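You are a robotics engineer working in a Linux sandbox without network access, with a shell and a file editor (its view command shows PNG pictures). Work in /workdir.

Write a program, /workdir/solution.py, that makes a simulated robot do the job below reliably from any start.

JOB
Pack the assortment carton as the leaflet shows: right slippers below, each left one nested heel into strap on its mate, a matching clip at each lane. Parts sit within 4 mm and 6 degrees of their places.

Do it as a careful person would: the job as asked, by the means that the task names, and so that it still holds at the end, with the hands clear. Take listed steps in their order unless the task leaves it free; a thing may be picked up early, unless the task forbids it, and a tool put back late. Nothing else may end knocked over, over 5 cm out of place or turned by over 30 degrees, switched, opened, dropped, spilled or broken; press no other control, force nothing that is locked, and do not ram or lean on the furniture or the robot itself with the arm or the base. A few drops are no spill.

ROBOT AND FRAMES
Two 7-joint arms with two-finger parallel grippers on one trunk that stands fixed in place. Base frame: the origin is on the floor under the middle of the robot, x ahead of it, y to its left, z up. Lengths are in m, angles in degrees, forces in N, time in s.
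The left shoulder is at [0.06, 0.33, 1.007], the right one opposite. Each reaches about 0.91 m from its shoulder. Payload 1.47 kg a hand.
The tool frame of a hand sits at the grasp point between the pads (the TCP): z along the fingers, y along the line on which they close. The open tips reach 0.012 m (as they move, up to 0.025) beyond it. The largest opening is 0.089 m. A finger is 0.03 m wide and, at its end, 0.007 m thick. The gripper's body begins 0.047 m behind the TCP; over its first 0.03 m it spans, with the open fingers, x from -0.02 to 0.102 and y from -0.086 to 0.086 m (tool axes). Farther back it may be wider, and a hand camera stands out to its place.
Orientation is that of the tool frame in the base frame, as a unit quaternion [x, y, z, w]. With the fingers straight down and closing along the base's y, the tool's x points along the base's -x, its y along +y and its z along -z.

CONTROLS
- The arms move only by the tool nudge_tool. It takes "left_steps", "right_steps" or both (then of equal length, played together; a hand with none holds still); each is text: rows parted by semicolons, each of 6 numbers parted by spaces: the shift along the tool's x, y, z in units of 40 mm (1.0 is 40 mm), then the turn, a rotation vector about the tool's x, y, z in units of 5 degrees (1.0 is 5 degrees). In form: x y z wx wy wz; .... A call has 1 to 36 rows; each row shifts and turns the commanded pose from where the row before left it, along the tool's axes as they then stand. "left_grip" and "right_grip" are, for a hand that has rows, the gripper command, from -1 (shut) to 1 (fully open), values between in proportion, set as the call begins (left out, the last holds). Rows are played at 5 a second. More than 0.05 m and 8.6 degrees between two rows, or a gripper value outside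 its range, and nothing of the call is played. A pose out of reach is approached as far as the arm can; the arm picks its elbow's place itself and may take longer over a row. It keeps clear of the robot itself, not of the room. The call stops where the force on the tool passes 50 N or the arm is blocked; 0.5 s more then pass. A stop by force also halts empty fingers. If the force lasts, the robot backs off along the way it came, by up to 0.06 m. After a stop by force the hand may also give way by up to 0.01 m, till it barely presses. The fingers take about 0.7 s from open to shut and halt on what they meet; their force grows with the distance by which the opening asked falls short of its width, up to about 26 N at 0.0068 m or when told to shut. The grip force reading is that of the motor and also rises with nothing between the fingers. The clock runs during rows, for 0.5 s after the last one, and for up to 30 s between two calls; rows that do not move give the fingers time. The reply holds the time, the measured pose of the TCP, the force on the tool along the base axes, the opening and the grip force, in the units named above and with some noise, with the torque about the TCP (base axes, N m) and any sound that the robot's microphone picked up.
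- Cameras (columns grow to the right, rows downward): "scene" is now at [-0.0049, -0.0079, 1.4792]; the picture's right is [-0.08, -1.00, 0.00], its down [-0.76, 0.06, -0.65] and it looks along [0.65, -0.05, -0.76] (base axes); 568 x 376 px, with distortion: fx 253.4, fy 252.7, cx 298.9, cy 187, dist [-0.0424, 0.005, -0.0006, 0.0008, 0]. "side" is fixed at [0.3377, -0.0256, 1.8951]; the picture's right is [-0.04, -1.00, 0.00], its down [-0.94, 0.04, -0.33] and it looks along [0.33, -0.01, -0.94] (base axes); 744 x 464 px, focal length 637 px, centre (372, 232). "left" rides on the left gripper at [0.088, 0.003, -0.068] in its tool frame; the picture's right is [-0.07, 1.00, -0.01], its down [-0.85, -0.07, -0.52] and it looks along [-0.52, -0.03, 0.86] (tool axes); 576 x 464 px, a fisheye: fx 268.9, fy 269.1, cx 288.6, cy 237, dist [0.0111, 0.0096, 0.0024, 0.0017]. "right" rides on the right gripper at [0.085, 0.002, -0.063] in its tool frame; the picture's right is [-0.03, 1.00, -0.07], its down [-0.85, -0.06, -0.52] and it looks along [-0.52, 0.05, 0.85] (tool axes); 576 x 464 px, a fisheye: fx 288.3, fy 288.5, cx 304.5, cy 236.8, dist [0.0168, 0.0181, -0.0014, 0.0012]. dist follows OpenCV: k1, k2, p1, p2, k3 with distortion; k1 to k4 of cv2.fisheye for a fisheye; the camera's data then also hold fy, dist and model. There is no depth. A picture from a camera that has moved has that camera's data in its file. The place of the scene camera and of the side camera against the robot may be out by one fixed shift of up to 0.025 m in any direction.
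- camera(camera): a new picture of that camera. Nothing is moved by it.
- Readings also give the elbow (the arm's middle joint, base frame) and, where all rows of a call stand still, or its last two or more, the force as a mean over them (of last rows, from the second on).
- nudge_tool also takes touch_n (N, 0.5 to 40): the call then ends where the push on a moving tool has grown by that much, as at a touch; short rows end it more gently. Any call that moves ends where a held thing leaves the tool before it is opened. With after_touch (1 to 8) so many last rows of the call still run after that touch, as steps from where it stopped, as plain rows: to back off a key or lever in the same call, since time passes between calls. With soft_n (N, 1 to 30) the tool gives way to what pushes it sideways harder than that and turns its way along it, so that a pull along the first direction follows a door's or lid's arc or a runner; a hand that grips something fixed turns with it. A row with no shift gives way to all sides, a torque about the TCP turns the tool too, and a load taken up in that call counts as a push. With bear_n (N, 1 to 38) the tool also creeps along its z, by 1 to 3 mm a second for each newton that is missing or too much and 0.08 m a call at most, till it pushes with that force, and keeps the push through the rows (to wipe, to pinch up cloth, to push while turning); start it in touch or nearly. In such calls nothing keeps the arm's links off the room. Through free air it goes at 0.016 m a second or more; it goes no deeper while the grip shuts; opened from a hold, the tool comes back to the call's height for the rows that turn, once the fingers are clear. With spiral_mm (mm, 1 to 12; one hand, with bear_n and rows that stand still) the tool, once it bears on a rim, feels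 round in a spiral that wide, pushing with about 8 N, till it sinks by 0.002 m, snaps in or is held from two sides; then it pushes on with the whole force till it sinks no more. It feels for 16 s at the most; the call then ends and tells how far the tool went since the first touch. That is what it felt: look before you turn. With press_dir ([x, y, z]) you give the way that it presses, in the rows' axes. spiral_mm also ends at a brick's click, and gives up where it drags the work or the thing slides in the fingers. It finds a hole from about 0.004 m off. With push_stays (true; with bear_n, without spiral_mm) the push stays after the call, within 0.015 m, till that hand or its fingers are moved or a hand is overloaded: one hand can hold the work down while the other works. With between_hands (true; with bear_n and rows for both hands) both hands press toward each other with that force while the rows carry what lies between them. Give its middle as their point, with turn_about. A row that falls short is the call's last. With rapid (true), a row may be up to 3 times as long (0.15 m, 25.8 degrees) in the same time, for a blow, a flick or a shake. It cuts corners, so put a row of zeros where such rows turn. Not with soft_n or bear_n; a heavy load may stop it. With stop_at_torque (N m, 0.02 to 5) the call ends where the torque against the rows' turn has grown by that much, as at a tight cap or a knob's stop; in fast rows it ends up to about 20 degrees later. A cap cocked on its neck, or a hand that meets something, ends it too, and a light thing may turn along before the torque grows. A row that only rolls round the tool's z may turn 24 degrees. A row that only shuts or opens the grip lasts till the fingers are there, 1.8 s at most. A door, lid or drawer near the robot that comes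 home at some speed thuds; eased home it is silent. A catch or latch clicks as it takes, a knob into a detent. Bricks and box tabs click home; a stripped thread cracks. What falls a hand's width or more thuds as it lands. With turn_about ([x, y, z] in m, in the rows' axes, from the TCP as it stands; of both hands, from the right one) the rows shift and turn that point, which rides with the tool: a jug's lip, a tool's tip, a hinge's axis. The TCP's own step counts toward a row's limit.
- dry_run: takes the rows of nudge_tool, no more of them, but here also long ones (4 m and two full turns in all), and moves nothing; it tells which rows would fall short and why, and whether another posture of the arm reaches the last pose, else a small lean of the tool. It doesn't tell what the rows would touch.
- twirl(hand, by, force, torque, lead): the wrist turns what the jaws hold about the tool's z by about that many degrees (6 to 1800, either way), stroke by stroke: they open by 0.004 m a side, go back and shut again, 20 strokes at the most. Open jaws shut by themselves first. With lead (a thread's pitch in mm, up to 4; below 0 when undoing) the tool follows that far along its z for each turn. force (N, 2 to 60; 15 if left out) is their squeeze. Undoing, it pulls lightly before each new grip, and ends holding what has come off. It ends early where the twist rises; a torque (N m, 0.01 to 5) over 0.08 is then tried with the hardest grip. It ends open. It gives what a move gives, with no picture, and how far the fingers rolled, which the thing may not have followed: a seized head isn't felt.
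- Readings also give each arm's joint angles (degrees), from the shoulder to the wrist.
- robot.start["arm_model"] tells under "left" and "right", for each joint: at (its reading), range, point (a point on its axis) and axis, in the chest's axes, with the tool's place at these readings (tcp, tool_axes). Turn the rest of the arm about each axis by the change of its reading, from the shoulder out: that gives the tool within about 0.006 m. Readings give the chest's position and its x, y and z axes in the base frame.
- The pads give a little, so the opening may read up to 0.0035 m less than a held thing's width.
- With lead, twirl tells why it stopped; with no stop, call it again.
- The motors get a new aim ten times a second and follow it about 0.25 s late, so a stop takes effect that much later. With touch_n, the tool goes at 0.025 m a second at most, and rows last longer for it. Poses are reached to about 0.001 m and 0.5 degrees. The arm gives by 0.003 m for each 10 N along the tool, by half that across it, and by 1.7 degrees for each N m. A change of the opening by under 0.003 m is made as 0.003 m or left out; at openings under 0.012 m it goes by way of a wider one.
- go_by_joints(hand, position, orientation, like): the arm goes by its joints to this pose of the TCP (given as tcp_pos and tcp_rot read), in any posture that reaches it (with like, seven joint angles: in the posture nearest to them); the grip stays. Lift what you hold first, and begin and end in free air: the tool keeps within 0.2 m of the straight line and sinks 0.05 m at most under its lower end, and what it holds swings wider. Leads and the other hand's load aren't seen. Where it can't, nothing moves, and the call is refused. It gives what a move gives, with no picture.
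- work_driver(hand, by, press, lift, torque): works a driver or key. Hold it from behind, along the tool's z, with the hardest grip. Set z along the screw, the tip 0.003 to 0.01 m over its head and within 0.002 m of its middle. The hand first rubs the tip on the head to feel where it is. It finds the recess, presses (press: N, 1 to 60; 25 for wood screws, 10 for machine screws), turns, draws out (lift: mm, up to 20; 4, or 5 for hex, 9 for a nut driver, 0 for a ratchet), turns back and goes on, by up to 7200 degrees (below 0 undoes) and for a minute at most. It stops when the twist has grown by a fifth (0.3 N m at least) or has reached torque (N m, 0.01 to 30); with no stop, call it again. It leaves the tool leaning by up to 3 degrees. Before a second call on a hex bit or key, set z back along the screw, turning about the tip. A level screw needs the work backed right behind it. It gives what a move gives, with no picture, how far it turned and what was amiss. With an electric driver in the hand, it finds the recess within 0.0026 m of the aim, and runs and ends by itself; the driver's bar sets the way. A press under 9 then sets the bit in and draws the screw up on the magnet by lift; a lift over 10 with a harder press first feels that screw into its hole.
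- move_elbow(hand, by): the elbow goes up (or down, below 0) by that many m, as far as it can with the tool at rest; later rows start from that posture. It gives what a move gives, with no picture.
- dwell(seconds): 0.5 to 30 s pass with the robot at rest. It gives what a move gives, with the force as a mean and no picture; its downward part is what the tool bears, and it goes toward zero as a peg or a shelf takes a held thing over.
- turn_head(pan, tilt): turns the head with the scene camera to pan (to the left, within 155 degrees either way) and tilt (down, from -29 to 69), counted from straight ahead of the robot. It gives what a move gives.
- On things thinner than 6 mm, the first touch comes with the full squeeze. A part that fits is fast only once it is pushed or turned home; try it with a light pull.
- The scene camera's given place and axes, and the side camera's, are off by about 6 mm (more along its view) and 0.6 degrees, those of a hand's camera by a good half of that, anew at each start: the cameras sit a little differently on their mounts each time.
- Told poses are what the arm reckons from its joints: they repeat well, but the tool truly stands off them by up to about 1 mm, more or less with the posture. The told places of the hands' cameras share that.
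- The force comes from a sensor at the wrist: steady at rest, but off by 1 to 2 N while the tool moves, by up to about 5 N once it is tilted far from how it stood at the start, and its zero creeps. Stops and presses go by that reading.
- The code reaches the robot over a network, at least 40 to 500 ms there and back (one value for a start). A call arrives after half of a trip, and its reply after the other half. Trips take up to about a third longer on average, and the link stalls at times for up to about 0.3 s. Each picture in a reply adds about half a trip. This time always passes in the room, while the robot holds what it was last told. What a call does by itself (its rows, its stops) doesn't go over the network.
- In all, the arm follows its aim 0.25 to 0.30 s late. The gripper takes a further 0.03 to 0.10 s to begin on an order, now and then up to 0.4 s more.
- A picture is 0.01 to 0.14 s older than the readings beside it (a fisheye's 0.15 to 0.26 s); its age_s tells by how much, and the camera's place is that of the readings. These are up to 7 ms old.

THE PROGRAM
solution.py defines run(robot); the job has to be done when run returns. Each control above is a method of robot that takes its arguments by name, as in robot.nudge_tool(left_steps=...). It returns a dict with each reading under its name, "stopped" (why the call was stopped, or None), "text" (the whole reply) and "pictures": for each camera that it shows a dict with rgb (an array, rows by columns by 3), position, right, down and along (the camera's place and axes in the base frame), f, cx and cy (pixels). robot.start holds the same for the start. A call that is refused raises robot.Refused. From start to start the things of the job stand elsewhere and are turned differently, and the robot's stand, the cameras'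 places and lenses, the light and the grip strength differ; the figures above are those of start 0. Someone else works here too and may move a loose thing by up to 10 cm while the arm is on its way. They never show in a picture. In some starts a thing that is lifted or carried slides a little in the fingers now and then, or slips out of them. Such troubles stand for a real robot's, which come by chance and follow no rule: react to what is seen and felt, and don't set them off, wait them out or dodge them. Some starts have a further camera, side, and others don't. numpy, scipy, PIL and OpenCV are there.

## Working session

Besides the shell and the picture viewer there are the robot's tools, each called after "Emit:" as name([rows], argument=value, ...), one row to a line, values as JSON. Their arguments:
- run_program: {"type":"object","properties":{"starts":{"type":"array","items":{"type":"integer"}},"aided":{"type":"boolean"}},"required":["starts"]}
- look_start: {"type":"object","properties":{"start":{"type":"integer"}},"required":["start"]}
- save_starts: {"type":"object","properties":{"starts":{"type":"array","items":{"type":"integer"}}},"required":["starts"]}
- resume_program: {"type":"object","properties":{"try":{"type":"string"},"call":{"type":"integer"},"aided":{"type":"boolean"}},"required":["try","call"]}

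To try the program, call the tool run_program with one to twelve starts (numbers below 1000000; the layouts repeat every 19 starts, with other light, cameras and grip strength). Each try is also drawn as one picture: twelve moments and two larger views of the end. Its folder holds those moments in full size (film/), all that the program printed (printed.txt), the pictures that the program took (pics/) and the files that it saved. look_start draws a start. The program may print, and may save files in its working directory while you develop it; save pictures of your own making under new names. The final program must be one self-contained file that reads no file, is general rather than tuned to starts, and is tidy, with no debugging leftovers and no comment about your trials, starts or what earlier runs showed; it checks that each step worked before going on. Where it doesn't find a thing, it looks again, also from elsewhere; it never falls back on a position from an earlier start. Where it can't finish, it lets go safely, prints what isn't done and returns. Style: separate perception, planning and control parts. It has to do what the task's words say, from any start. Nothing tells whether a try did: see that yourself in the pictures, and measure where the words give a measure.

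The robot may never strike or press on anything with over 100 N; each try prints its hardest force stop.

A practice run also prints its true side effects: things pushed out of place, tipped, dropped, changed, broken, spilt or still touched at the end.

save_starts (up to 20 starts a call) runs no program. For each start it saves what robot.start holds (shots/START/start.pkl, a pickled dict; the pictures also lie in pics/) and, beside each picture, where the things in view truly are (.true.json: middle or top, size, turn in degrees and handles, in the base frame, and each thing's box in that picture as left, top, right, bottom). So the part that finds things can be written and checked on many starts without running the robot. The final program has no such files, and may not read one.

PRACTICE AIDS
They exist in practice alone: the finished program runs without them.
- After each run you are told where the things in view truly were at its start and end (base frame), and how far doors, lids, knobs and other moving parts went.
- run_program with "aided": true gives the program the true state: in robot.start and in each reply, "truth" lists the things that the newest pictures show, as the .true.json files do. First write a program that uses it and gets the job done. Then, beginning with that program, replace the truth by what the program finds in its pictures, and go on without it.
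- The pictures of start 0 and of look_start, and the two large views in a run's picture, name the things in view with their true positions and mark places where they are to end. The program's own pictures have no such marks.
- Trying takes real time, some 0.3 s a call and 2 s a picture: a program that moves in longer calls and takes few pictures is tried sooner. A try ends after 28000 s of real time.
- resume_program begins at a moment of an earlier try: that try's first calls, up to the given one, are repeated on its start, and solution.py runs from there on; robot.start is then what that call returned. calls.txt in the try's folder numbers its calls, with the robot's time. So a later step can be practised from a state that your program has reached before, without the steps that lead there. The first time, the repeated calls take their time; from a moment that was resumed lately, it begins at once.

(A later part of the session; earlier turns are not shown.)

```bash
cd /workdir && cat build && ./build final && wc solution.py && grep -l MISS runs/03[6-9]*/log.txt runs/04*/log.txt 2>/dev/null | head -40
```

```text
#!/bin/bash
# ./build dev [extra files] | final
cd /workdir
if [ "$1" = final ]; then cat src/*.py | grep -v '#dev$' > solution.py; python dev/lint.py all; else cat src/*.py dev/spy.py $2 dev/guard.py > solution.py; python dev/lint.py; fi
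wc -l solution.py
2346 solution.py
  2346  14514 119629 solution.py
runs/036_start145/log.txt
runs/036_start155/log.txt
runs/036_start156/log.txt
runs/036_start158/log.txt
runs/036_start159/log.txt
runs/036_start160/log.txt
runs/036_start161/log.txt
runs/036_start162/log.txt
runs/036_start163/log.txt
runs/036_start165/log.txt
runs/036_start166/log.txt
runs/036_start167/log.txt
runs/037_start145/log.txt
runs/037_start158/log.txt
runs/038_start162/log.txt
runs/038_start165/log.txt
runs/038_start167/log.txt
runs/038_start168/log.txt
runs/040_start173/log.txt
runs/040_start176/log.txt
runs/040_start177/log.txt
runs/047_start192/log.txt
runs/047_start193/log.txt
runs/047_start194/log.txt
runs/047_start195/log.txt
runs/047_start196/log.txt
runs/047_start197/log.txt
```

```bash
cd /workdir && cat src/70_job.py
```

```text
class Packer:
    """Does the job, one part after the other, looking before and after each move."""

    def __init__(self, robot):
        self.arms = [Arm(robot, 'right'), Arm(robot, 'left')]
        self.places = packing_list()
        self.bench = None
        self.tries, self.mishaps, self.touch_ups = (collections.Counter() for _ in range(3))
        self.due = []  # the places of the steps that have been begun

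    # ---- getting about

    @property
    def cruise(self):
        """A height of the TCP at which an upright load clears the carton."""
        return self.bench.table + 155 if self.bench else 930

    def send(self, arm, pose, grip=None):
        """An empty hand that gets stuck high up in an awkward posture is unwound and sent once more."""
        loaded = arm.load is not None
        try:
            arm.fly(pose, self.cruise, grip)
        except Trouble:
            if loaded or not arm.wound_up or arm.pose.p[2] < self.cruise - 10:
                raise
            arm.unwind(arm.rest)
            arm.fly(pose, self.cruise, grip)

    def fly(self, arm, pose, grip=None):
        for other in self.arms:
            if other is not arm and not other.load:
                self.park(other)
        self.send(arm, pose, grip)

    def park(self, arm):
        if np.linalg.norm(arm.pose.p - arm.rest.p) > 20:
            self.send(arm, arm.rest)

    def straighten(self, arm):
        if arm.wound_up:
            with contextlib.suppress(Trouble):
                self.park(arm)
                arm.unwind(arm.rest)

    def rise(self, arm, by, **options):
        arm.go(arm.reach.nearest(arm.pose.shifted(Z * by)), **options)

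    def nearest_arm(self, point):
        return min(self.arms, key=lambda arm: np.linalg.norm(point - arm.reach.shoulder))

    # ---- looking

    def look_at(self, arm, target, distance, heading, lean):
        """Looks from the distance, or from farther off if the hand needs the room."""
        for farther in range(0, 150, 15):
            pose = arm.viewpoint(target, distance + farther, heading, lean)
            if not (self.bench and self.bench.leaflet) or clearance(self.bench, pose, WIDE) > 25:
                break
        self.fly(arm, pose, WIDE)
        return arm.look()

    def look_round(self, target, distance, sides, slant):
        """Views of the target from these bearings, each slanting off the vertical."""
        arm, views = self.nearest_arm(target), []
        self.straighten(arm)
        azimuth = arm.reach.azimuth(target)
        for side in sorted(wrap(vec(*sides) - azimuth)):
            heading = azimuth + np.clip(side, -90, 90)
            lean = 31 * toward(heading) - slant * toward(azimuth + side)
            views.append(self.look_at(arm, target, distance, heading, lean[:2]))
        return views

    def circle(self, arm, target):
        """Views of the target with the hand turned and leaning in many ways."""
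        return [self.look_at(arm, target, distance, heading - 15 * arm.sign, (ahead, aside * arm.sign))
                for heading, ahead, aside, distance in ((80, 15, 0, 290), (40, 25, -20, 260), (0, 50, 0, 280),
                                                        (0, 31, 0, 320), (-40, 25, 15, 260), (-80, 15, 0, 290))]

    def sound_floor(self, arm):
        """How much higher than expected the arm feels the floor of the empty carton."""
        spot = self.bench.carton.at(-70, 70 * arm.sign, FLOOR)
        touching = arm.reach.nearest(at_tips(spot, hand_rotation(-45 * arm.sign), 0))
        self.fly(arm, arm.reach.nearest(touching.shifted(Z * 100)), 0)
        arm.feel(touching.shifted(Z * 7), 4)
        arm.feel(touching.shifted(-Z * 7), 2, 1)
        arm.wait(0.5)
        height = arm.pose.p[2] - touching.p[2]
        self.rise(arm, 100)
        return height if abs(height) < 4 else 0

    def calibrate(self):
        """Finds the carton, and by it the errors of each arm and of its camera, and how that tints the pictures."""
        aims, found = [vec(700, y, 800) for y in (-30, 120, -180)], []
        for arm in self.arms:
            for aim in aims:
                views = self.circle(arm, aim)
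                carton, mount_error = find_carton(views)
                note('found', carton.pose.p, '%.2f %.4f %.2f' % (carton.pose.yaw, carton.scale, carton.match))  #dev
                if carton.match > 0.55:
                    break
            else:
                raise Trouble('the carton was not found')
            found.append((carton, [view.corrected(mount_error) for view in views]))
            aims.insert(0, carton.at(0, 0, CARTON_SIZE[2]))
        self.bench = Bench(agreed_carton(found))
        for arm, (_, views) in zip(self.arms, found):
            carton = self.bench.carton.moved(self.bench.carton.pose.shifted(Z * self.sound_floor(arm)))
            carton, views = fit(carton, views, MOUNT_AND_OFFSET, reaches=(4, 3, 2, 2))
            note('offset', self.bench.carton.pose.p - carton.pose.p, '%.2f' % carton.match)  #dev
            arm.correct(self.bench.carton.pose.p - carton.pose.p, views[0].told.inverse @ views[0].pose)
            arm.cast = tint_of(carton, views, carton.boxes())

    def read_leaflet(self):
        views = []
        for arm, y, distance in itertools.product(self.arms, (-100, 50, -220), (290, 350)):
            target = self.bench.carton.at(225, y + distance - 320, 85)
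            views.append(self.look_at(arm, target, distance, 0, (55, 0)))
            if self.bench.take_leaflet(views):
                return
        raise Trouble('the leaflet could not be read')

    def survey(self, area, attempt=0):
        """Finds the parts on one side of the carton. Each further attempt looks from elsewhere."""
        arm, middle = self.arms[area > 0], self.bench.carton.pose.p
        dx, dy = ((0, 0), (-50, 50), (50, -40), (0, 110))[attempt % 4]
        views = [self.look_at(arm, middle + (x + dx, area * (y + dy), 0), 310, 0, (lean, 0))
                 for x, y, lean in ((90, 260, 31), (90, 420, 31), (-80, 420, 22), (-80, 260, 22))]
        low, high = sorted((middle[1] + area * 120, middle[1] + area * 620))
        self.bench.take_stock(views, area, (middle[0] - 240, low), (middle[0] + 320, high))
        note('survey', area, *['\n    %s %.2f %s %s' % (name(p), p.match, p.pose.p.round(), versus(p, *views)) for p in self.bench.parts if self.bench.area_of(p) == area])  #dev

    def foot_down(self, divider):
        """A lying divider, with its foot on the side where close looks at its ends show the corners cut off."""
        arm, evidence = self.nearest_arm(divider.middle), 0
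        for end in (-1, 1):
            target = divider.at(end * (DIVIDER_SIZE[0] / 2 - 10), 0, DIVIDER_SIZE[2] / 2)
            evidence += chamfer_evidence(divider, self.look_at(arm, target, 85, 0, (31, 0)), self.bench.boxes())
        return divider.rolled_over(X) if evidence < 0 else divider

    def search(self, guess, bearing_offset):
        """Looks for a missing part round the guessed place, then closely at what resembles it. Returns it, or None."""
        bench = self.bench
        guess = guess.moved(guess.pose.shifted(Z * min(0, bench.table + 66 - guess.middle[2])))
        views = self.look_round(np.r_[guess.middle[:2], bench.table + 20], 290, vec(0, 120, 240) + bearing_offset, 20)
        bench.review(guess, views)
        for likely in distinct(bench.candidates(guess, views, 190), 3, 50, 180):
            sides = likely.pose.yaw + vec(0, 90, 180, 270)
            slant = 55 if guess.shape is CLIP and bench.area_of(likely) else 30
            closer = self.look_round(likely.middle, 150 + 0.3 * guess.shape.size.max(), sides, slant)
            if part := bench.identified(likely, closer):
                return self.foot_down(part) if part.shape is DIVIDER and part.pose.tilt > 50 else part
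        return None

    def recover(self, part, attempt):
        """Searches for a missing part where it was last known to be, and from there on over the whole table."""
        grid = [part.moved(Pose(self.bench.carton.at(x, y, 0))) for x in (-95, 95) for y in range(-475, 476, 190)]
        grid.sort(key=lambda guess: np.linalg.norm(guess.middle - part.middle))
        found = next(filter(None, (self.search(guess, 40 * attempt) for guess in [part] + grid)), None)
        self.bench.missing.remove(part)
        self.bench.parts += [found] if found else []
        return found

    def look_into_carton(self, arm, x, y, aside=0):
        views = [self.look_at(arm, self.bench.carton.at(x, y, 40), distance, self.bench.carton.pose.yaw, lean)
                 for distance, lean in ((220, (11, aside * arm.sign)), (235, (37, -aside * arm.sign)))]
        self.bench.track_carton(views, 3)
        return [self.bench.in_register(view) for view in views]

    def follow(self, part, views, radius=3):
        if not self.bench.track(part, views, radius):
            raise Trouble('the part is not where it should be')

    # ---- taking and letting go

    def take(self, arm, part, grasp):
        """Closes the fingers on the part, after a last look at it."""
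        def before_part(by):
            hand = part.pose @ grasp.local
            return arm.reach.nearest(hand.shifted(way_out(hand) * by))
        for _ in range(3):
            expected = part.pose.p
            self.fly(arm, before_part(110), WIDE)
            views = [arm.look()]
            self.follow(part, views)
            if np.linalg.norm(part.pose.p - expected) < 8:
                break
        if part.shape in SLIPPERS and self.bench.of_other_colour(part, views):
            raise Trouble('the slipper belongs to another lane')
        hand = part.pose @ grasp.local
        if arm.reach.slack(hand) < 2:
            raise Trouble('the part is out of reach')
        arm.go(before_part(65), grip=grasp.entry, settle=3)
        if arm.feel(hand, 4) > 3.5:
            self.bench.blocked.append(hand)
            raise Trouble('the fingers met something on their way down')
        if grasp.shut:
            arm.grip(grasp.width)
        arm.grip(grasp.shut)
        note('grip', 'w%.1f/%.0f' % (arm.opening, arm.squeeze), arm.joints.round(), 'twist %.0f slack %.0f' % (arm.reach.twist(hand), arm.reach.slack(hand)))  #dev
        if not arm.holds(grasp):
            self.bench.blocked.append(hand)
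            arm.grip(grasp.entry)
            raise Trouble('the fingers did not find the part')
        lag = arm.pose.inverse(hand.p) * (1, 0, 1)
        arm.load, arm.held, arm.grasp, arm.taken_at = part, grasp.local.inverse.shifted(lag), grasp, hand

    def check_load(self, arm):
        """Looks at the carton below the load and, if the load is a slipper, at how it has sagged or slid."""
        view, load = arm.look(), arm.load
        load.pose = view.hand @ arm.held
        note('load', name(load), 'w%.1f/%.0f' % (arm.opening, arm.squeeze), 'assumed', versus(load, view), 'own t%.0f' % load.pose.tilt)  #dev
        if load.shape in SLIPPERS:
            found = fit_held(load, view, arm.grasp.width)
            note(' seen m%.2f' % found.match, (found.middle - load.middle) @ load.pose.R, rv(load.pose.R.T @ found.pose.R), versus(found, view), 'own t%.0f' % found.pose.tilt)  #dev
            if found.match > SEEN:
                load.pose, arm.held = found.pose, view.hand.inverse @ found.pose
        if not self.bench.area_of(load):
            self.bench.track_carton([view], 2)

    def hover(self, arm, goal, height):
        """Lifts the load and brings it over its goal, with its origin at this height above the table."""
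        self.rise(arm, 70, step=12)
        hand = self.bench.carton.pose @ goal.shifted(Z * (height - goal.p[2])) @ arm.held.inverse
        self.fly(arm, arm.reach.nearest(hand))
        self.check_load(arm)

    def bring(self, arm, pose, force, step=4):
        """Feels the load's way to the pose. Returns how far it stayed short."""
        return arm.feel(arm.reach.eased(pose @ arm.held.inverse), force, step)

    def release(self, arm, pose, opening=None):
        """Lets go of the load, which should then rest at the pose."""
        arm.load.pose, arm.load = pose, None
        if arm.grasp.shut:
            arm.grip(arm.grasp.width - 3)
        arm.grip(opening or arm.grasp.entry)

    def withdraw(self, arm, by=65):
        """Takes the open fingers up and off a part, along their pads."""
        arm.go(arm.reach.nearest(arm.pose.shifted(way_out(arm.pose) * by)), step=12)

    def lower(self, arm, pose):
        """Lowers the load until it is at the pose or rests on something not far above it."""
        self.bring(arm, pose.shifted(Z * (arm.load.pose.p[2] - pose.p[2] - 8)), 4)
        if self.bring(arm, pose, 4) > (10 if arm.load.shape in SLIPPERS else 35):
            raise Trouble('the part met something on its way down')

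    def put_back(self, arm):
        """Returns the load to where it was taken."""
        if arm.wound_up and arm.load.lowest > self.bench.table + CARTON_SIZE[2]:
            arm.unwind(arm.reach.nearest(Pose(arm.pose.p + Z * 130, hand_rotation(0))))
        self.fly(arm, arm.reach.nearest(arm.taken_at.shifted(Z * 75)))
        arm.feel(arm.taken_at, 5)
        self.release(arm, arm.taken_at @ arm.grasp.local.inverse)
        self.withdraw(arm)

    def shift(self, arm, place, goal):
        """Slides the load a little way over what it rests on, or presses it home."""
        pose, soft = self.bench.carton.pose @ goal, arm.load.shape in SLIPPERS
        self.bring(arm, pose.shifted(Z * (2 if soft else 0)), 6 if soft else 25, 3)
        self.bring(arm, pose.shifted(Z * (1 if soft else -6)), 4 if soft else 35, 2)
        self.release(arm, pose)
        self.withdraw(arm)

    def lay_aside(self, arm, place, goal):
        """Lays the load on the table. As it may topple there, it has to be found anew."""
        part, pose = arm.load, self.bench.carton.pose @ goal
        self.hover(arm, goal, goal.p[2] + 60)
        self.bring(arm, pose, 3)
        self.release(arm, pose)
        self.withdraw(arm)
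        self.bench.mislay(part)

    def rake(self, arm, part, press, goal):
        """Draws the part along under the shut fingers. As it may lag or swing, it has to be found anew."""
        self.fly(arm, arm.reach.nearest((part.pose @ press.local).shifted(Z * 110)), WIDE)
        self.follow(part, [arm.look()])
        hand = part.pose @ press.local
        arm.go(arm.reach.nearest(hand.shifted(Z * 65)), grip=0, settle=3)
        if arm.feel(hand.shifted(Z * 8), 3) < 2.5:
            arm.feel(hand.shifted(-Z * 12), 3)
            arm.wipe((self.bench.carton.pose @ goal @ press.local).shifted(arm.pose.p - hand.p), 4)
        else:
            self.bench.blocked.append(hand)
        self.rise(arm, 70)
        self.bench.mislay(part)

    def unnest(self, arm, place, goal):
        """Draws a left slipper out from under its mate's strap and lays it aside."""
        self.bring(arm, arm.load.pose @ Pose((0, 14, 2)), 4)
        self.lay_aside(arm, place, goal)
< truncated lines 294-380 >
...elf.withdraw(arm, 50)

    def put_slipper(self, arm, place, goal):
        self.hover(arm, goal, 88)
        self.lower(arm, self.bench.carton.pose @ goal)
        self.release(arm, self.bench.carton.pose @ toe_up(goal, -goal.tilt))
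        self.withdraw(arm)

    def push_slipper(self, arm, part, place):
        """Pushes a right slipper along its lane by its strap's rear edge, steering it with two fingers by sight."""
        bench, edge = self.bench, vec(-0.7, STRAP_REAR * self.bench.scale, 29)

        def pushing(lean):
            behind = (15 - (44 * bench.scale - edge[2]) * sin(lean)) / cos(lean)
            return at_tips(edge - Y * behind, hand_rotation(90, (0, lean)), 14)
        run_up = part.pose @ Pose(-Y * 12)
        contact = next((pushing(lean) for lean in range(20, 40, 2)
                        if all(arm.reach.covers(pose @ pushing(lean)) for pose in (run_up, place.pose(bench)))),
                       pushing(40))
        self.fly(arm, arm.reach.nearest((run_up @ contact).shifted(Z * 70)), 14)
        if arm.feel(run_up @ contact, 4) > 4:
            raise Trouble('the fingers met something on their way down')
        arm.feel(part.pose @ contact, 4)
        drift = Pose()
        for back in (32, 14, 4):
            if (place.point - bench.local(part.pose.p))[0] > back + 4:
                aim = part.pose = place.pose(bench, (-back, 0, 0))
                arm.feel(aim @ drift.inverse @ contact, 5)
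                if bench.track(part, [arm.look()]):
                    drift = drift @ aim.inverse @ part.pose
                    drift = Pose(np.clip(drift.p, -2.5, 2.5) * (1, 1, 0), yaw=np.clip(drift.yaw, -6, 6))
                    note(' drift', (aim.inverse @ part.pose).p[:2], '%.1f' % (aim.inverse @ part.pose).yaw, drift.p[:2], '%.1f' % drift.yaw)  #dev
        part.pose = place.pose(bench, (0, -0.2, 0), -1.7)  # its mate's heel will turn it the other way
        arm.feel(part.pose @ drift.inverse @ contact, 5)
        arm.go(arm.pose.shifted(-12 * part.pose.R[:, 1]), step=6)
        self.rise(arm, 70)

    def pull_slipper(self, arm, part, place):
        """Pulls a right slipper back by its strap's front edge, so that it can be pushed anew."""
        bench = self.bench
        contact = at_tips(vec(0, STRAP_FRONT, 22) * bench.scale + (0, 15, 7.5), hand_rotation(90, (0, 30)), 20)
        room = 35 * bench.scale - 29.5 - (bench.local(part.pose.p) - place.point)[0]
        start = arm.reach.eased(part.pose @ Pose(Y * min(3, room)) @ contact)
        self.fly(arm, arm.reach.nearest((start @ Pose(-Z * 32)).shifted(Z * 40)), 20)
        arm.feel(start @ Pose(-Z * 32), 4)
        if arm.feel(start, 4) > 10:
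            raise Trouble('the fingers met something on their way down')
        part.pose = place.pose(bench, (-48, 0, 0))
        arm.feel(place.pose(bench, (-50, 0, 0), -3) @ contact, 5)
        self.rise(arm, 70)

    def nest_slipper(self, arm, place, goal):
        """Heel down it passes behind its mate's strap and slides under it. Once it lies, a light pinch centres it."""
        def tipped(back, up, angle):
            return toe_up(place.pose(self.bench, (-back, 0, up) - SPRING_BACK), angle)
        self.hover(arm, goal.shifted(-X * 15), 88)
        self.bring(arm, tipped(15, 48, 10), 4)
        for step in ((15, 3, 10), (10, 0, 10), (0, 0, 4), (0, 0.5, 0.5)):
            if self.bring(arm, tipped(*step), 4, 3) > 4:
                self.bring(arm, tipped(20, 6, 10), 4)
                raise Trouble('the slipper met something on its way in')
        self.release(arm, place.pose(self.bench), arm.grasp.width + 5)
        arm.grip(arm.grasp.width - 2)
        arm.grip(arm.grasp.entry)
        self.withdraw(arm)

    def put_clip(self, arm, place, goal):
        bench = self.bench
        route = clip_route(bench, arm.load, goal)
        arm.go(*(arm.reach.nearest(pose @ arm.held.inverse) for pose in route), step=22, settle=3)
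        self.check_load(arm)
        for across in (0, 2, -2, 4, -4):
            pose = bench.carton.pose @ goal.shifted(X * across)
            self.bring(arm, pose.shifted(Z * 26), 6)
            if self.bring(arm, pose.shifted(-Z * 4), 16, 2) < 9:
                break
        else:
            raise Trouble('the clip did not go over the wall')
        self.release(arm, bench.carton.pose @ goal)
        self.withdraw(arm, 50)

    # ---- the job

    def part_for(self, place):
        """The part for this place: the nearest that is in no other place. One that lies fallen on the table waits."""
        bench = self.bench
        free = [part for part in bench.parts if place.takes(part)
                and not any(other.holds(bench, part, ROUGHLY) for other in self.places if other is not place)]
        return min(free, default=None,
                   key=lambda part: (part.pose.tilt > 15 and bench.area_of(part) != 0, place.error(bench, part)[0]))

    def cover_of(self, place):
        """Another slipper that lies over a right slipper's lane, or None. Of several, the topmost."""
        covers = [part for part in self.bench.parts if place.covered_by(self.bench, part)]
        return max(covers, key=lambda part: part.middle[2], default=None)

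    def lost_for(self, place):
        """A missing part that has to be found before this place can be worked on, or None."""
        covers = [part for part in self.bench.missing
                  if place.covered_by(self.bench, part) or (part.shape, part.lane) == (LEFT_SLIPPER, place.lane)]
        return next(itertools.chain(covers, filter(place.takes, self.bench.missing)), None)

    def options(self, place, part):
        """Carries for the part, each with the way to end it, in the order of preference."""
        bench, arms = self.bench, self.arms
        put = {END_PIECE: self.put_end_piece, DIVIDER: self.put_divider, RIGHT_SLIPPER: self.put_slipper,
               LEFT_SLIPPER: self.nest_slipper, CLIP: self.put_clip}[part.shape]
        if not place.takes(part):
            yield righting_carry(bench, arms, part, -3), self.unnest
            yield raking_carry(bench, arms, part, [*pinches_for(bench, part), *grasps_for(part)]), None
            return
        if place.holds(bench, part, ROUGHLY) or part.shape is RIGHT_SLIPPER and in_line(bench, part, place):
            grasps = grasps_for(part, pitches=(13, 9, 5, 0))
            yield best_carry(bench, arms, part, grasps, seats(bench, part, place), 0, limit=90), self.shift
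        yield direct_carry(bench, arms, part, place), put
        if part.shape in SLIPPERS:
            yield staging_carry(bench, arms, part, place), self.put_slipper
            if bench.area_of(part) and part.pose.tilt < 5:
                yield raking_carry(bench, arms, part, grasps_for(part) + grasps_for(part, TOE_SPAN)), None
        elif part.shape.lit:
            yield handover_carry(bench, arms, part, place), put
        yield righting_carry(bench, arms, part, 0), self.lay_aside
        yield raking_carry(bench, arms, part, [*pinches_for(bench, part), *grasps_for(part)]), None
        yield righting_carry(bench, arms, part, -3), self.lay_aside

    def carry(self, place, part):
        """Carries the part to its place or a stage toward it. Returns the arm that had it last."""
        bench = self.bench
        carry, put = next((option for option in self.options(place, part) if option[0]), (None, None))
        if not carry:
            bench.blocked.clear()
            raise Trouble('no hand can take the part')
        note('carry', carry.arm.side, put.__name__ if put else 'rake', 'HANDOVER' * bool(carry.onward), 'lean %.0f' % carry.grasp.lean, 'w%.0f gcost %.0f cost %.0f' % (carry.grasp.width, carry.grasp.cost, carry.cost), carry.goal.p.round(), round(carry.goal.yaw), 't%.0f' % carry.goal.tilt)  #dev
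        if not put:
            self.rake(carry.arm, part, carry.grasp, carry.goal)
            return carry.arm
        self.take(carry.arm, part, carry.grasp)
        if carry.onward:
            self.hand_over(carry.arm, carry.goal, carry.onward)
            carry = carry.onward
        try:
            put(carry.arm, place, carry.goal)
        finally:
            if carry.arm.load:
                bench.blocked.append(bench.carton.pose @ carry.goal @ carry.grasp.local)
        return carry.arm

    def advance(self, place, part):
        """Does the next thing that brings the part to its place, and looks at the outcome."""
        bench = self.bench
        arm = self.nearest_arm(place.pose(bench).p)
        self.touch_ups[place] += place.holds(bench, part, ROUGHLY)
        if wants_pull(bench, part, place):
            self.pull_slipper(arm, part, place)
        elif not wants_push(bench, part, place):
            arm = self.carry(place, part)
        elif part.shape is END_PIECE:
            (self.push_end_piece if place.point[0] > 0 else self.pull_end_piece)(arm, part, place)
        else:
            self.push_slipper(arm, part, place)
        if part in bench.parts and not bench.area_of(part):
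            self.check(arm, place, part)

    def check(self, arm, place, part):
        """Looks at a part in the carton, and at its mate, which it may have moved."""
        bench = self.bench
        x, y, _ = bench.local(part.pose.p)
        views = self.look_into_carton(arm, 0.5 * x, y)
        for mate in bench.parts:
            if {mate.shape, part.shape} == set(SLIPPERS) and mate.lane == part.lane and not bench.area_of(mate):
                bench.track(part, views, 5)
                bench.track(mate, views, 5)
                note('mate', bench.local(mate.pose.p) - place.point * (-1, 1, 1), '%.1f' % wrap(mate.pose.yaw - place.pose(bench).yaw, 180))  #dev
        self.follow(part, views, 5)
        note('at', bench.local(part.pose.p) - place.point, '%.1f' % wrap(part.pose.yaw - place.pose(bench).yaw, part.shape.period))  #dev

    def inspect(self):
        """Looks over everything in the carton. What is not seen where it should be counts as missing."""
        bench = self.bench
        for arm in self.arms:
            self.straighten(arm)
            views = self.look_into_carton(arm, -30, arm.sign * LANE_PITCH, 12)
            for part in bench.parts[:]:
                if not bench.area_of(part) and arm.sign * bench.local(part.pose.p)[1] > -10 * arm.sign:
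                    if part.shape.lit: note('present', name(part), '%.2f' % match_of(part, views, bench.boxes(part)))  #dev
                    unmoved = part.shape.lit and match_of(part, views, bench.boxes(part)) > 0.25
                    if not unmoved and not bench.track(part, views):
                        bench.mislay(part)

    def free_hands(self):
        """Gets both hands empty and up."""
        for arm in self.arms:
            for _ in range(3):
                try:
                    if arm.load:
                        self.put_back(arm)
                    elif arm.pose.p[2] < self.cruise - 30:
                        self.withdraw(arm)
                    break
                except Trouble:
                    note('TROUBLE again', __import__('sys').exc_info()[1])  #dev
                    continue

    def look_for(self, place):
        """Searches for a part that has gone missing. If none has, but the place has no part, takes stock anew."""
        bench, attempt = self.bench, self.mishaps[place]
        if lost := self.lost_for(place):
            self.mishaps[place] += 3 * (not self.recover(lost, attempt))
            return
        for area in (-1, 1):
            self.survey(area, self.tries[place])
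        if not self.part_for(place):
            bench.missing.append(Thing(place.shape, place.pose(bench), bench.scale, lane=place.lane))

    def work_on(self, place):
        """Takes one step toward filling the place. After a mishap, the part has to be found anew."""
        for arm in self.arms:
            self.straighten(arm)
        part = None if self.lost_for(place) else self.cover_of(place) or self.part_for(place)
        self.tries[place] += 1
        try:
            if part:
                self.advance(place, part)
            else:
                self.look_for(place)
        except Trouble:
            note('TROUBLE', __import__('sys').exc_info()[1])  #dev
            self.mishaps[place] += 1
            self.free_hands()
            self.bench.mislay(part)

    def done(self, place):
        """Whether the place is filled. The more often it has been touched up, the less neatness will do."""
        tolerances = (NEATLY, WELL_ENOUGH, WELL_ENOUGH, AS_ASKED, AS_ASKED, AS_ASKED, ROUGHLY)
        if not place.filled(self.bench, tolerances[min(self.touch_ups[place], len(tolerances) - 1)]):
            return False
        self.touch_ups[place] = max(self.touch_ups[place], 1)
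        return True

    def next_place(self):
        """A place of the first unfinished step. One that keeps failing gives way to the others of its step."""
        unfilled = [place for place in self.due if not self.done(place)]
        step = [place for place in unfilled if place.shape is unfilled[0].shape]
        place = min(step, key=lambda place: self.mishaps[place] // 5, default=None)
        if place and (self.tries[place] >= 36 or self.mishaps[place] >= 9):
            raise Trouble(f'the {place.name} could not be brought into its place')
        return place

    def do_step(self, shape):
        """Fills the places for one kind of part. After a mishap, and after the last step, all is looked over."""
        self.due += [place for place in self.places if place.shape is shape]
        for _ in range(3):
            mishaps = sum(self.mishaps.values())
            while place := self.next_place():
                note('==', place.name); snapshot(self)  #dev
                self.work_on(place)
            if shape is CLIP or sum(self.mishaps.values()) > mishaps:
                note('== inspect'); snapshot(self)  #dev
                self.inspect()
            if not self.next_place():
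                break

    def prepare(self):
        for arm in self.arms:
            arm.unwind(arm.rest)
        self.calibrate()
        self.read_leaflet()
        self.survey(-1)
        self.survey(1)

    def pack(self):
        for shape in dict.fromkeys(place.shape for place in self.places):
            self.do_step(shape)

    def leave(self):
        """Takes the hands clear of the work and tells what is not done."""
        self.free_hands()
        for arm in self.arms:
            with contextlib.suppress(Trouble):
                self.park(arm)
        undone = [place.name for place in self.places if not (self.bench and place.filled(self.bench, AS_ASKED))]
        print(f'Not in place: {", ".join(undone)}.' if undone else 'The carton is packed.')


def run(robot):
    robot = Spy(robot)  #dev
    packer = Packer(robot)
    try:
        packer.prepare()
        packer.pack()
    except Trouble as trouble:
        print(f'Stopped: {trouble}.')
    packer.leave()
    verdict(packer)  #dev
```

```bash
cd /workdir && grep -c "fell short" runs/03[6-9]*/log.txt runs/04*/log.txt | grep -v ':0' ; grep MISS runs/040*/log.txt runs/047*/log.txt | cut -c1-200 | head -20; grep -n "note(\|snapshot\|versus\|Spy\|#dev\|open(" solution.py | head; python -c "import ast;ast.parse(open('solution.py').read())"; grep -n "screens" solution.py
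```

```text
runs/036_start145/log.txt:1
runs/036_start155/log.txt:1
runs/036_start156/log.txt:1
runs/036_start158/log.txt:1
runs/036_start159/log.txt:1
runs/036_start160/log.txt:1
runs/036_start161/log.txt:1
runs/036_start162/log.txt:1
runs/036_start163/log.txt:1
runs/036_start165/log.txt:1
runs/036_start166/log.txt:1
runs/036_start167/log.txt:1
runs/047_start197/log.txt:1
runs/040_start173/log.txt:185|441 MISS None [-5.3 -0.6 8.9] [32. 47. -0. 74. -12. 41. 34.]
runs/040_start173/log.txt:609|1386 MISS None [-1.5 -1.2 7.9] [20. 11. -6. 119. 1. 50. -71.]
runs/040_start176/log.txt:174|419 MISS None [-3.3 -1. 8.1] [36. 44. -9. 78. -3. 45. 34.]
runs/040_start177/log.txt:36|78 MISS None [2. -0. 3.6] [-8. 12. -14. 99. 4. 69. -4.]
runs/040_start177/log.txt:157|356 MISS None [3.4 -2.4 0.8] [16. 35. 6. 84. -9. 41. 14.]
runs/040_start177/log.txt:569|1276 MISS None [-5.7 -1.5 -0.8] [3. 12. -26. 100. 5. 70. -4.]
runs/047_start192/log.txt:200|490 MISS None [-5.1 -0.8 11.6] [37. 58. 0. 55. -14. 50. 39.]
runs/047_start193/log.txt:445|986 MISS None [-2.8 0.4 2.8] [32. 32. -2. 95. -11. 35. 30.]
runs/047_start194/log.txt:612|1582 MISS None [0.1 -3.7 1.8] [21. 32. 16. 93. -21. 47. -45.]
runs/047_start194/log.txt:1213|3624 MISS None [-1.3 -0.6 7.2] [20. 31. 18. 92. -10. 59. -49.]
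runs/047_start195/log.txt:152|431 MISS None [-5.1 -1.3 11.2] [39. 55. -7. 60. -5. 53. 41.]
runs/047_start196/log.txt:149|364 MISS None [-3.6 1.1 8.3] [25. 26. -13. 112. -6. 25. 29.]
runs/047_start196/log.txt:184|440 MISS None [-5.4 -0.7 11. ] [34. 48. -0. 74. -13. 40. 33.]
runs/047_start197/log.txt:889|2175 MISS it fell short [-116.5 -321.4 99.1] [-12. 5. 21. 143. -40. -7. 53.]
417:    def shows(self, points, screens=()):
422:        for box in hand_boxes(self.hand, self.opening) + list(screens):
476:def edge_evidence(thing, view, screens, reach):
478:    seen = view.shows(points, screens)
484:def match_of(thing, views, screens=()):
488:        evidence = edge_evidence(thing, view, screens, 3)
496:def fit(thing, views, spread, screens=(), reaches=(6, 4, 3, 2, 2), axes=np.eye(3)):
508:            evidence = edge_evidence(thing, view, screens, reach)
534:    thing.match = match_of(thing, views, screens)
631:def slid_into_place(thing, views, screens):
634:    places.sort(key=lambda place: -match_of(place, views, screens))
635:    return best_of(fit(place, views, ON_LEVEL, screens)[0] for place in [thing] + places[:2])
643:    screens = [box for thing in others for box in thing.boxes()]
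654:        thing = best_of(fit(Thing(kind, pose, scale), views, ON_LEVEL, screens)[0] for kind in shapes for pose in poses)
655:        fits.append(slid_into_place(thing, views, screens) if shape is DIVIDER and thing.match > 0.3 else thing)
723:def slot_evidence(clip, views, screens):
736:        if facing > 0.35 and view.shows(points, screens).all():
742:def groove_evidence(piece, views, screens):
750:        shown = view.shows(points, screens).all(0)
757:def chamfer_evidence(divider, view, screens):
759:    divider, _ = fit(divider, [view], ON_LEVEL, screens)
767:        evidence += inward * vote * view.shows(points, screens).all()
771:def tint_of(thing, views, screens=()):
783:            shown = view.shows(points, screens)
836:def refit(thing, views, screens, radius):
838:    fits = [fit(thing.moved(thing.pose.shifted(by)), views, ON_LEVEL, screens)[0] for by in around(radius)]
842:def unlevelled(thing, views, screens):
844:    free, _ = fit(thing, views, ANY_POSE, screens, (10, 8, 6, 4, 3, 2, 2))
914:    def colour_misses(self, thing, views, screens):
916:        tint = tint_of(thing, views, screens)
943:            screens = [box for thing in others for box in thing.boxes()]
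946:                misses = np.zeros(4) if thing.shape.lit else self.colour_misses(thing, views, screens)
975:        screens, thin = self.boxes(part), part.shape is DIVIDER
976:        found = refit(part, views, screens, 0 if thin and not self.area_of(part) else radius)
978:            found = slid_into_place(found, views, screens)
980:            found = unlevelled(found, views, screens)
1049:        screens = self.boxes()
1052:            evidence = (slot_evidence if thing.shape is CLIP else groove_evidence)(thing, views, screens)
```

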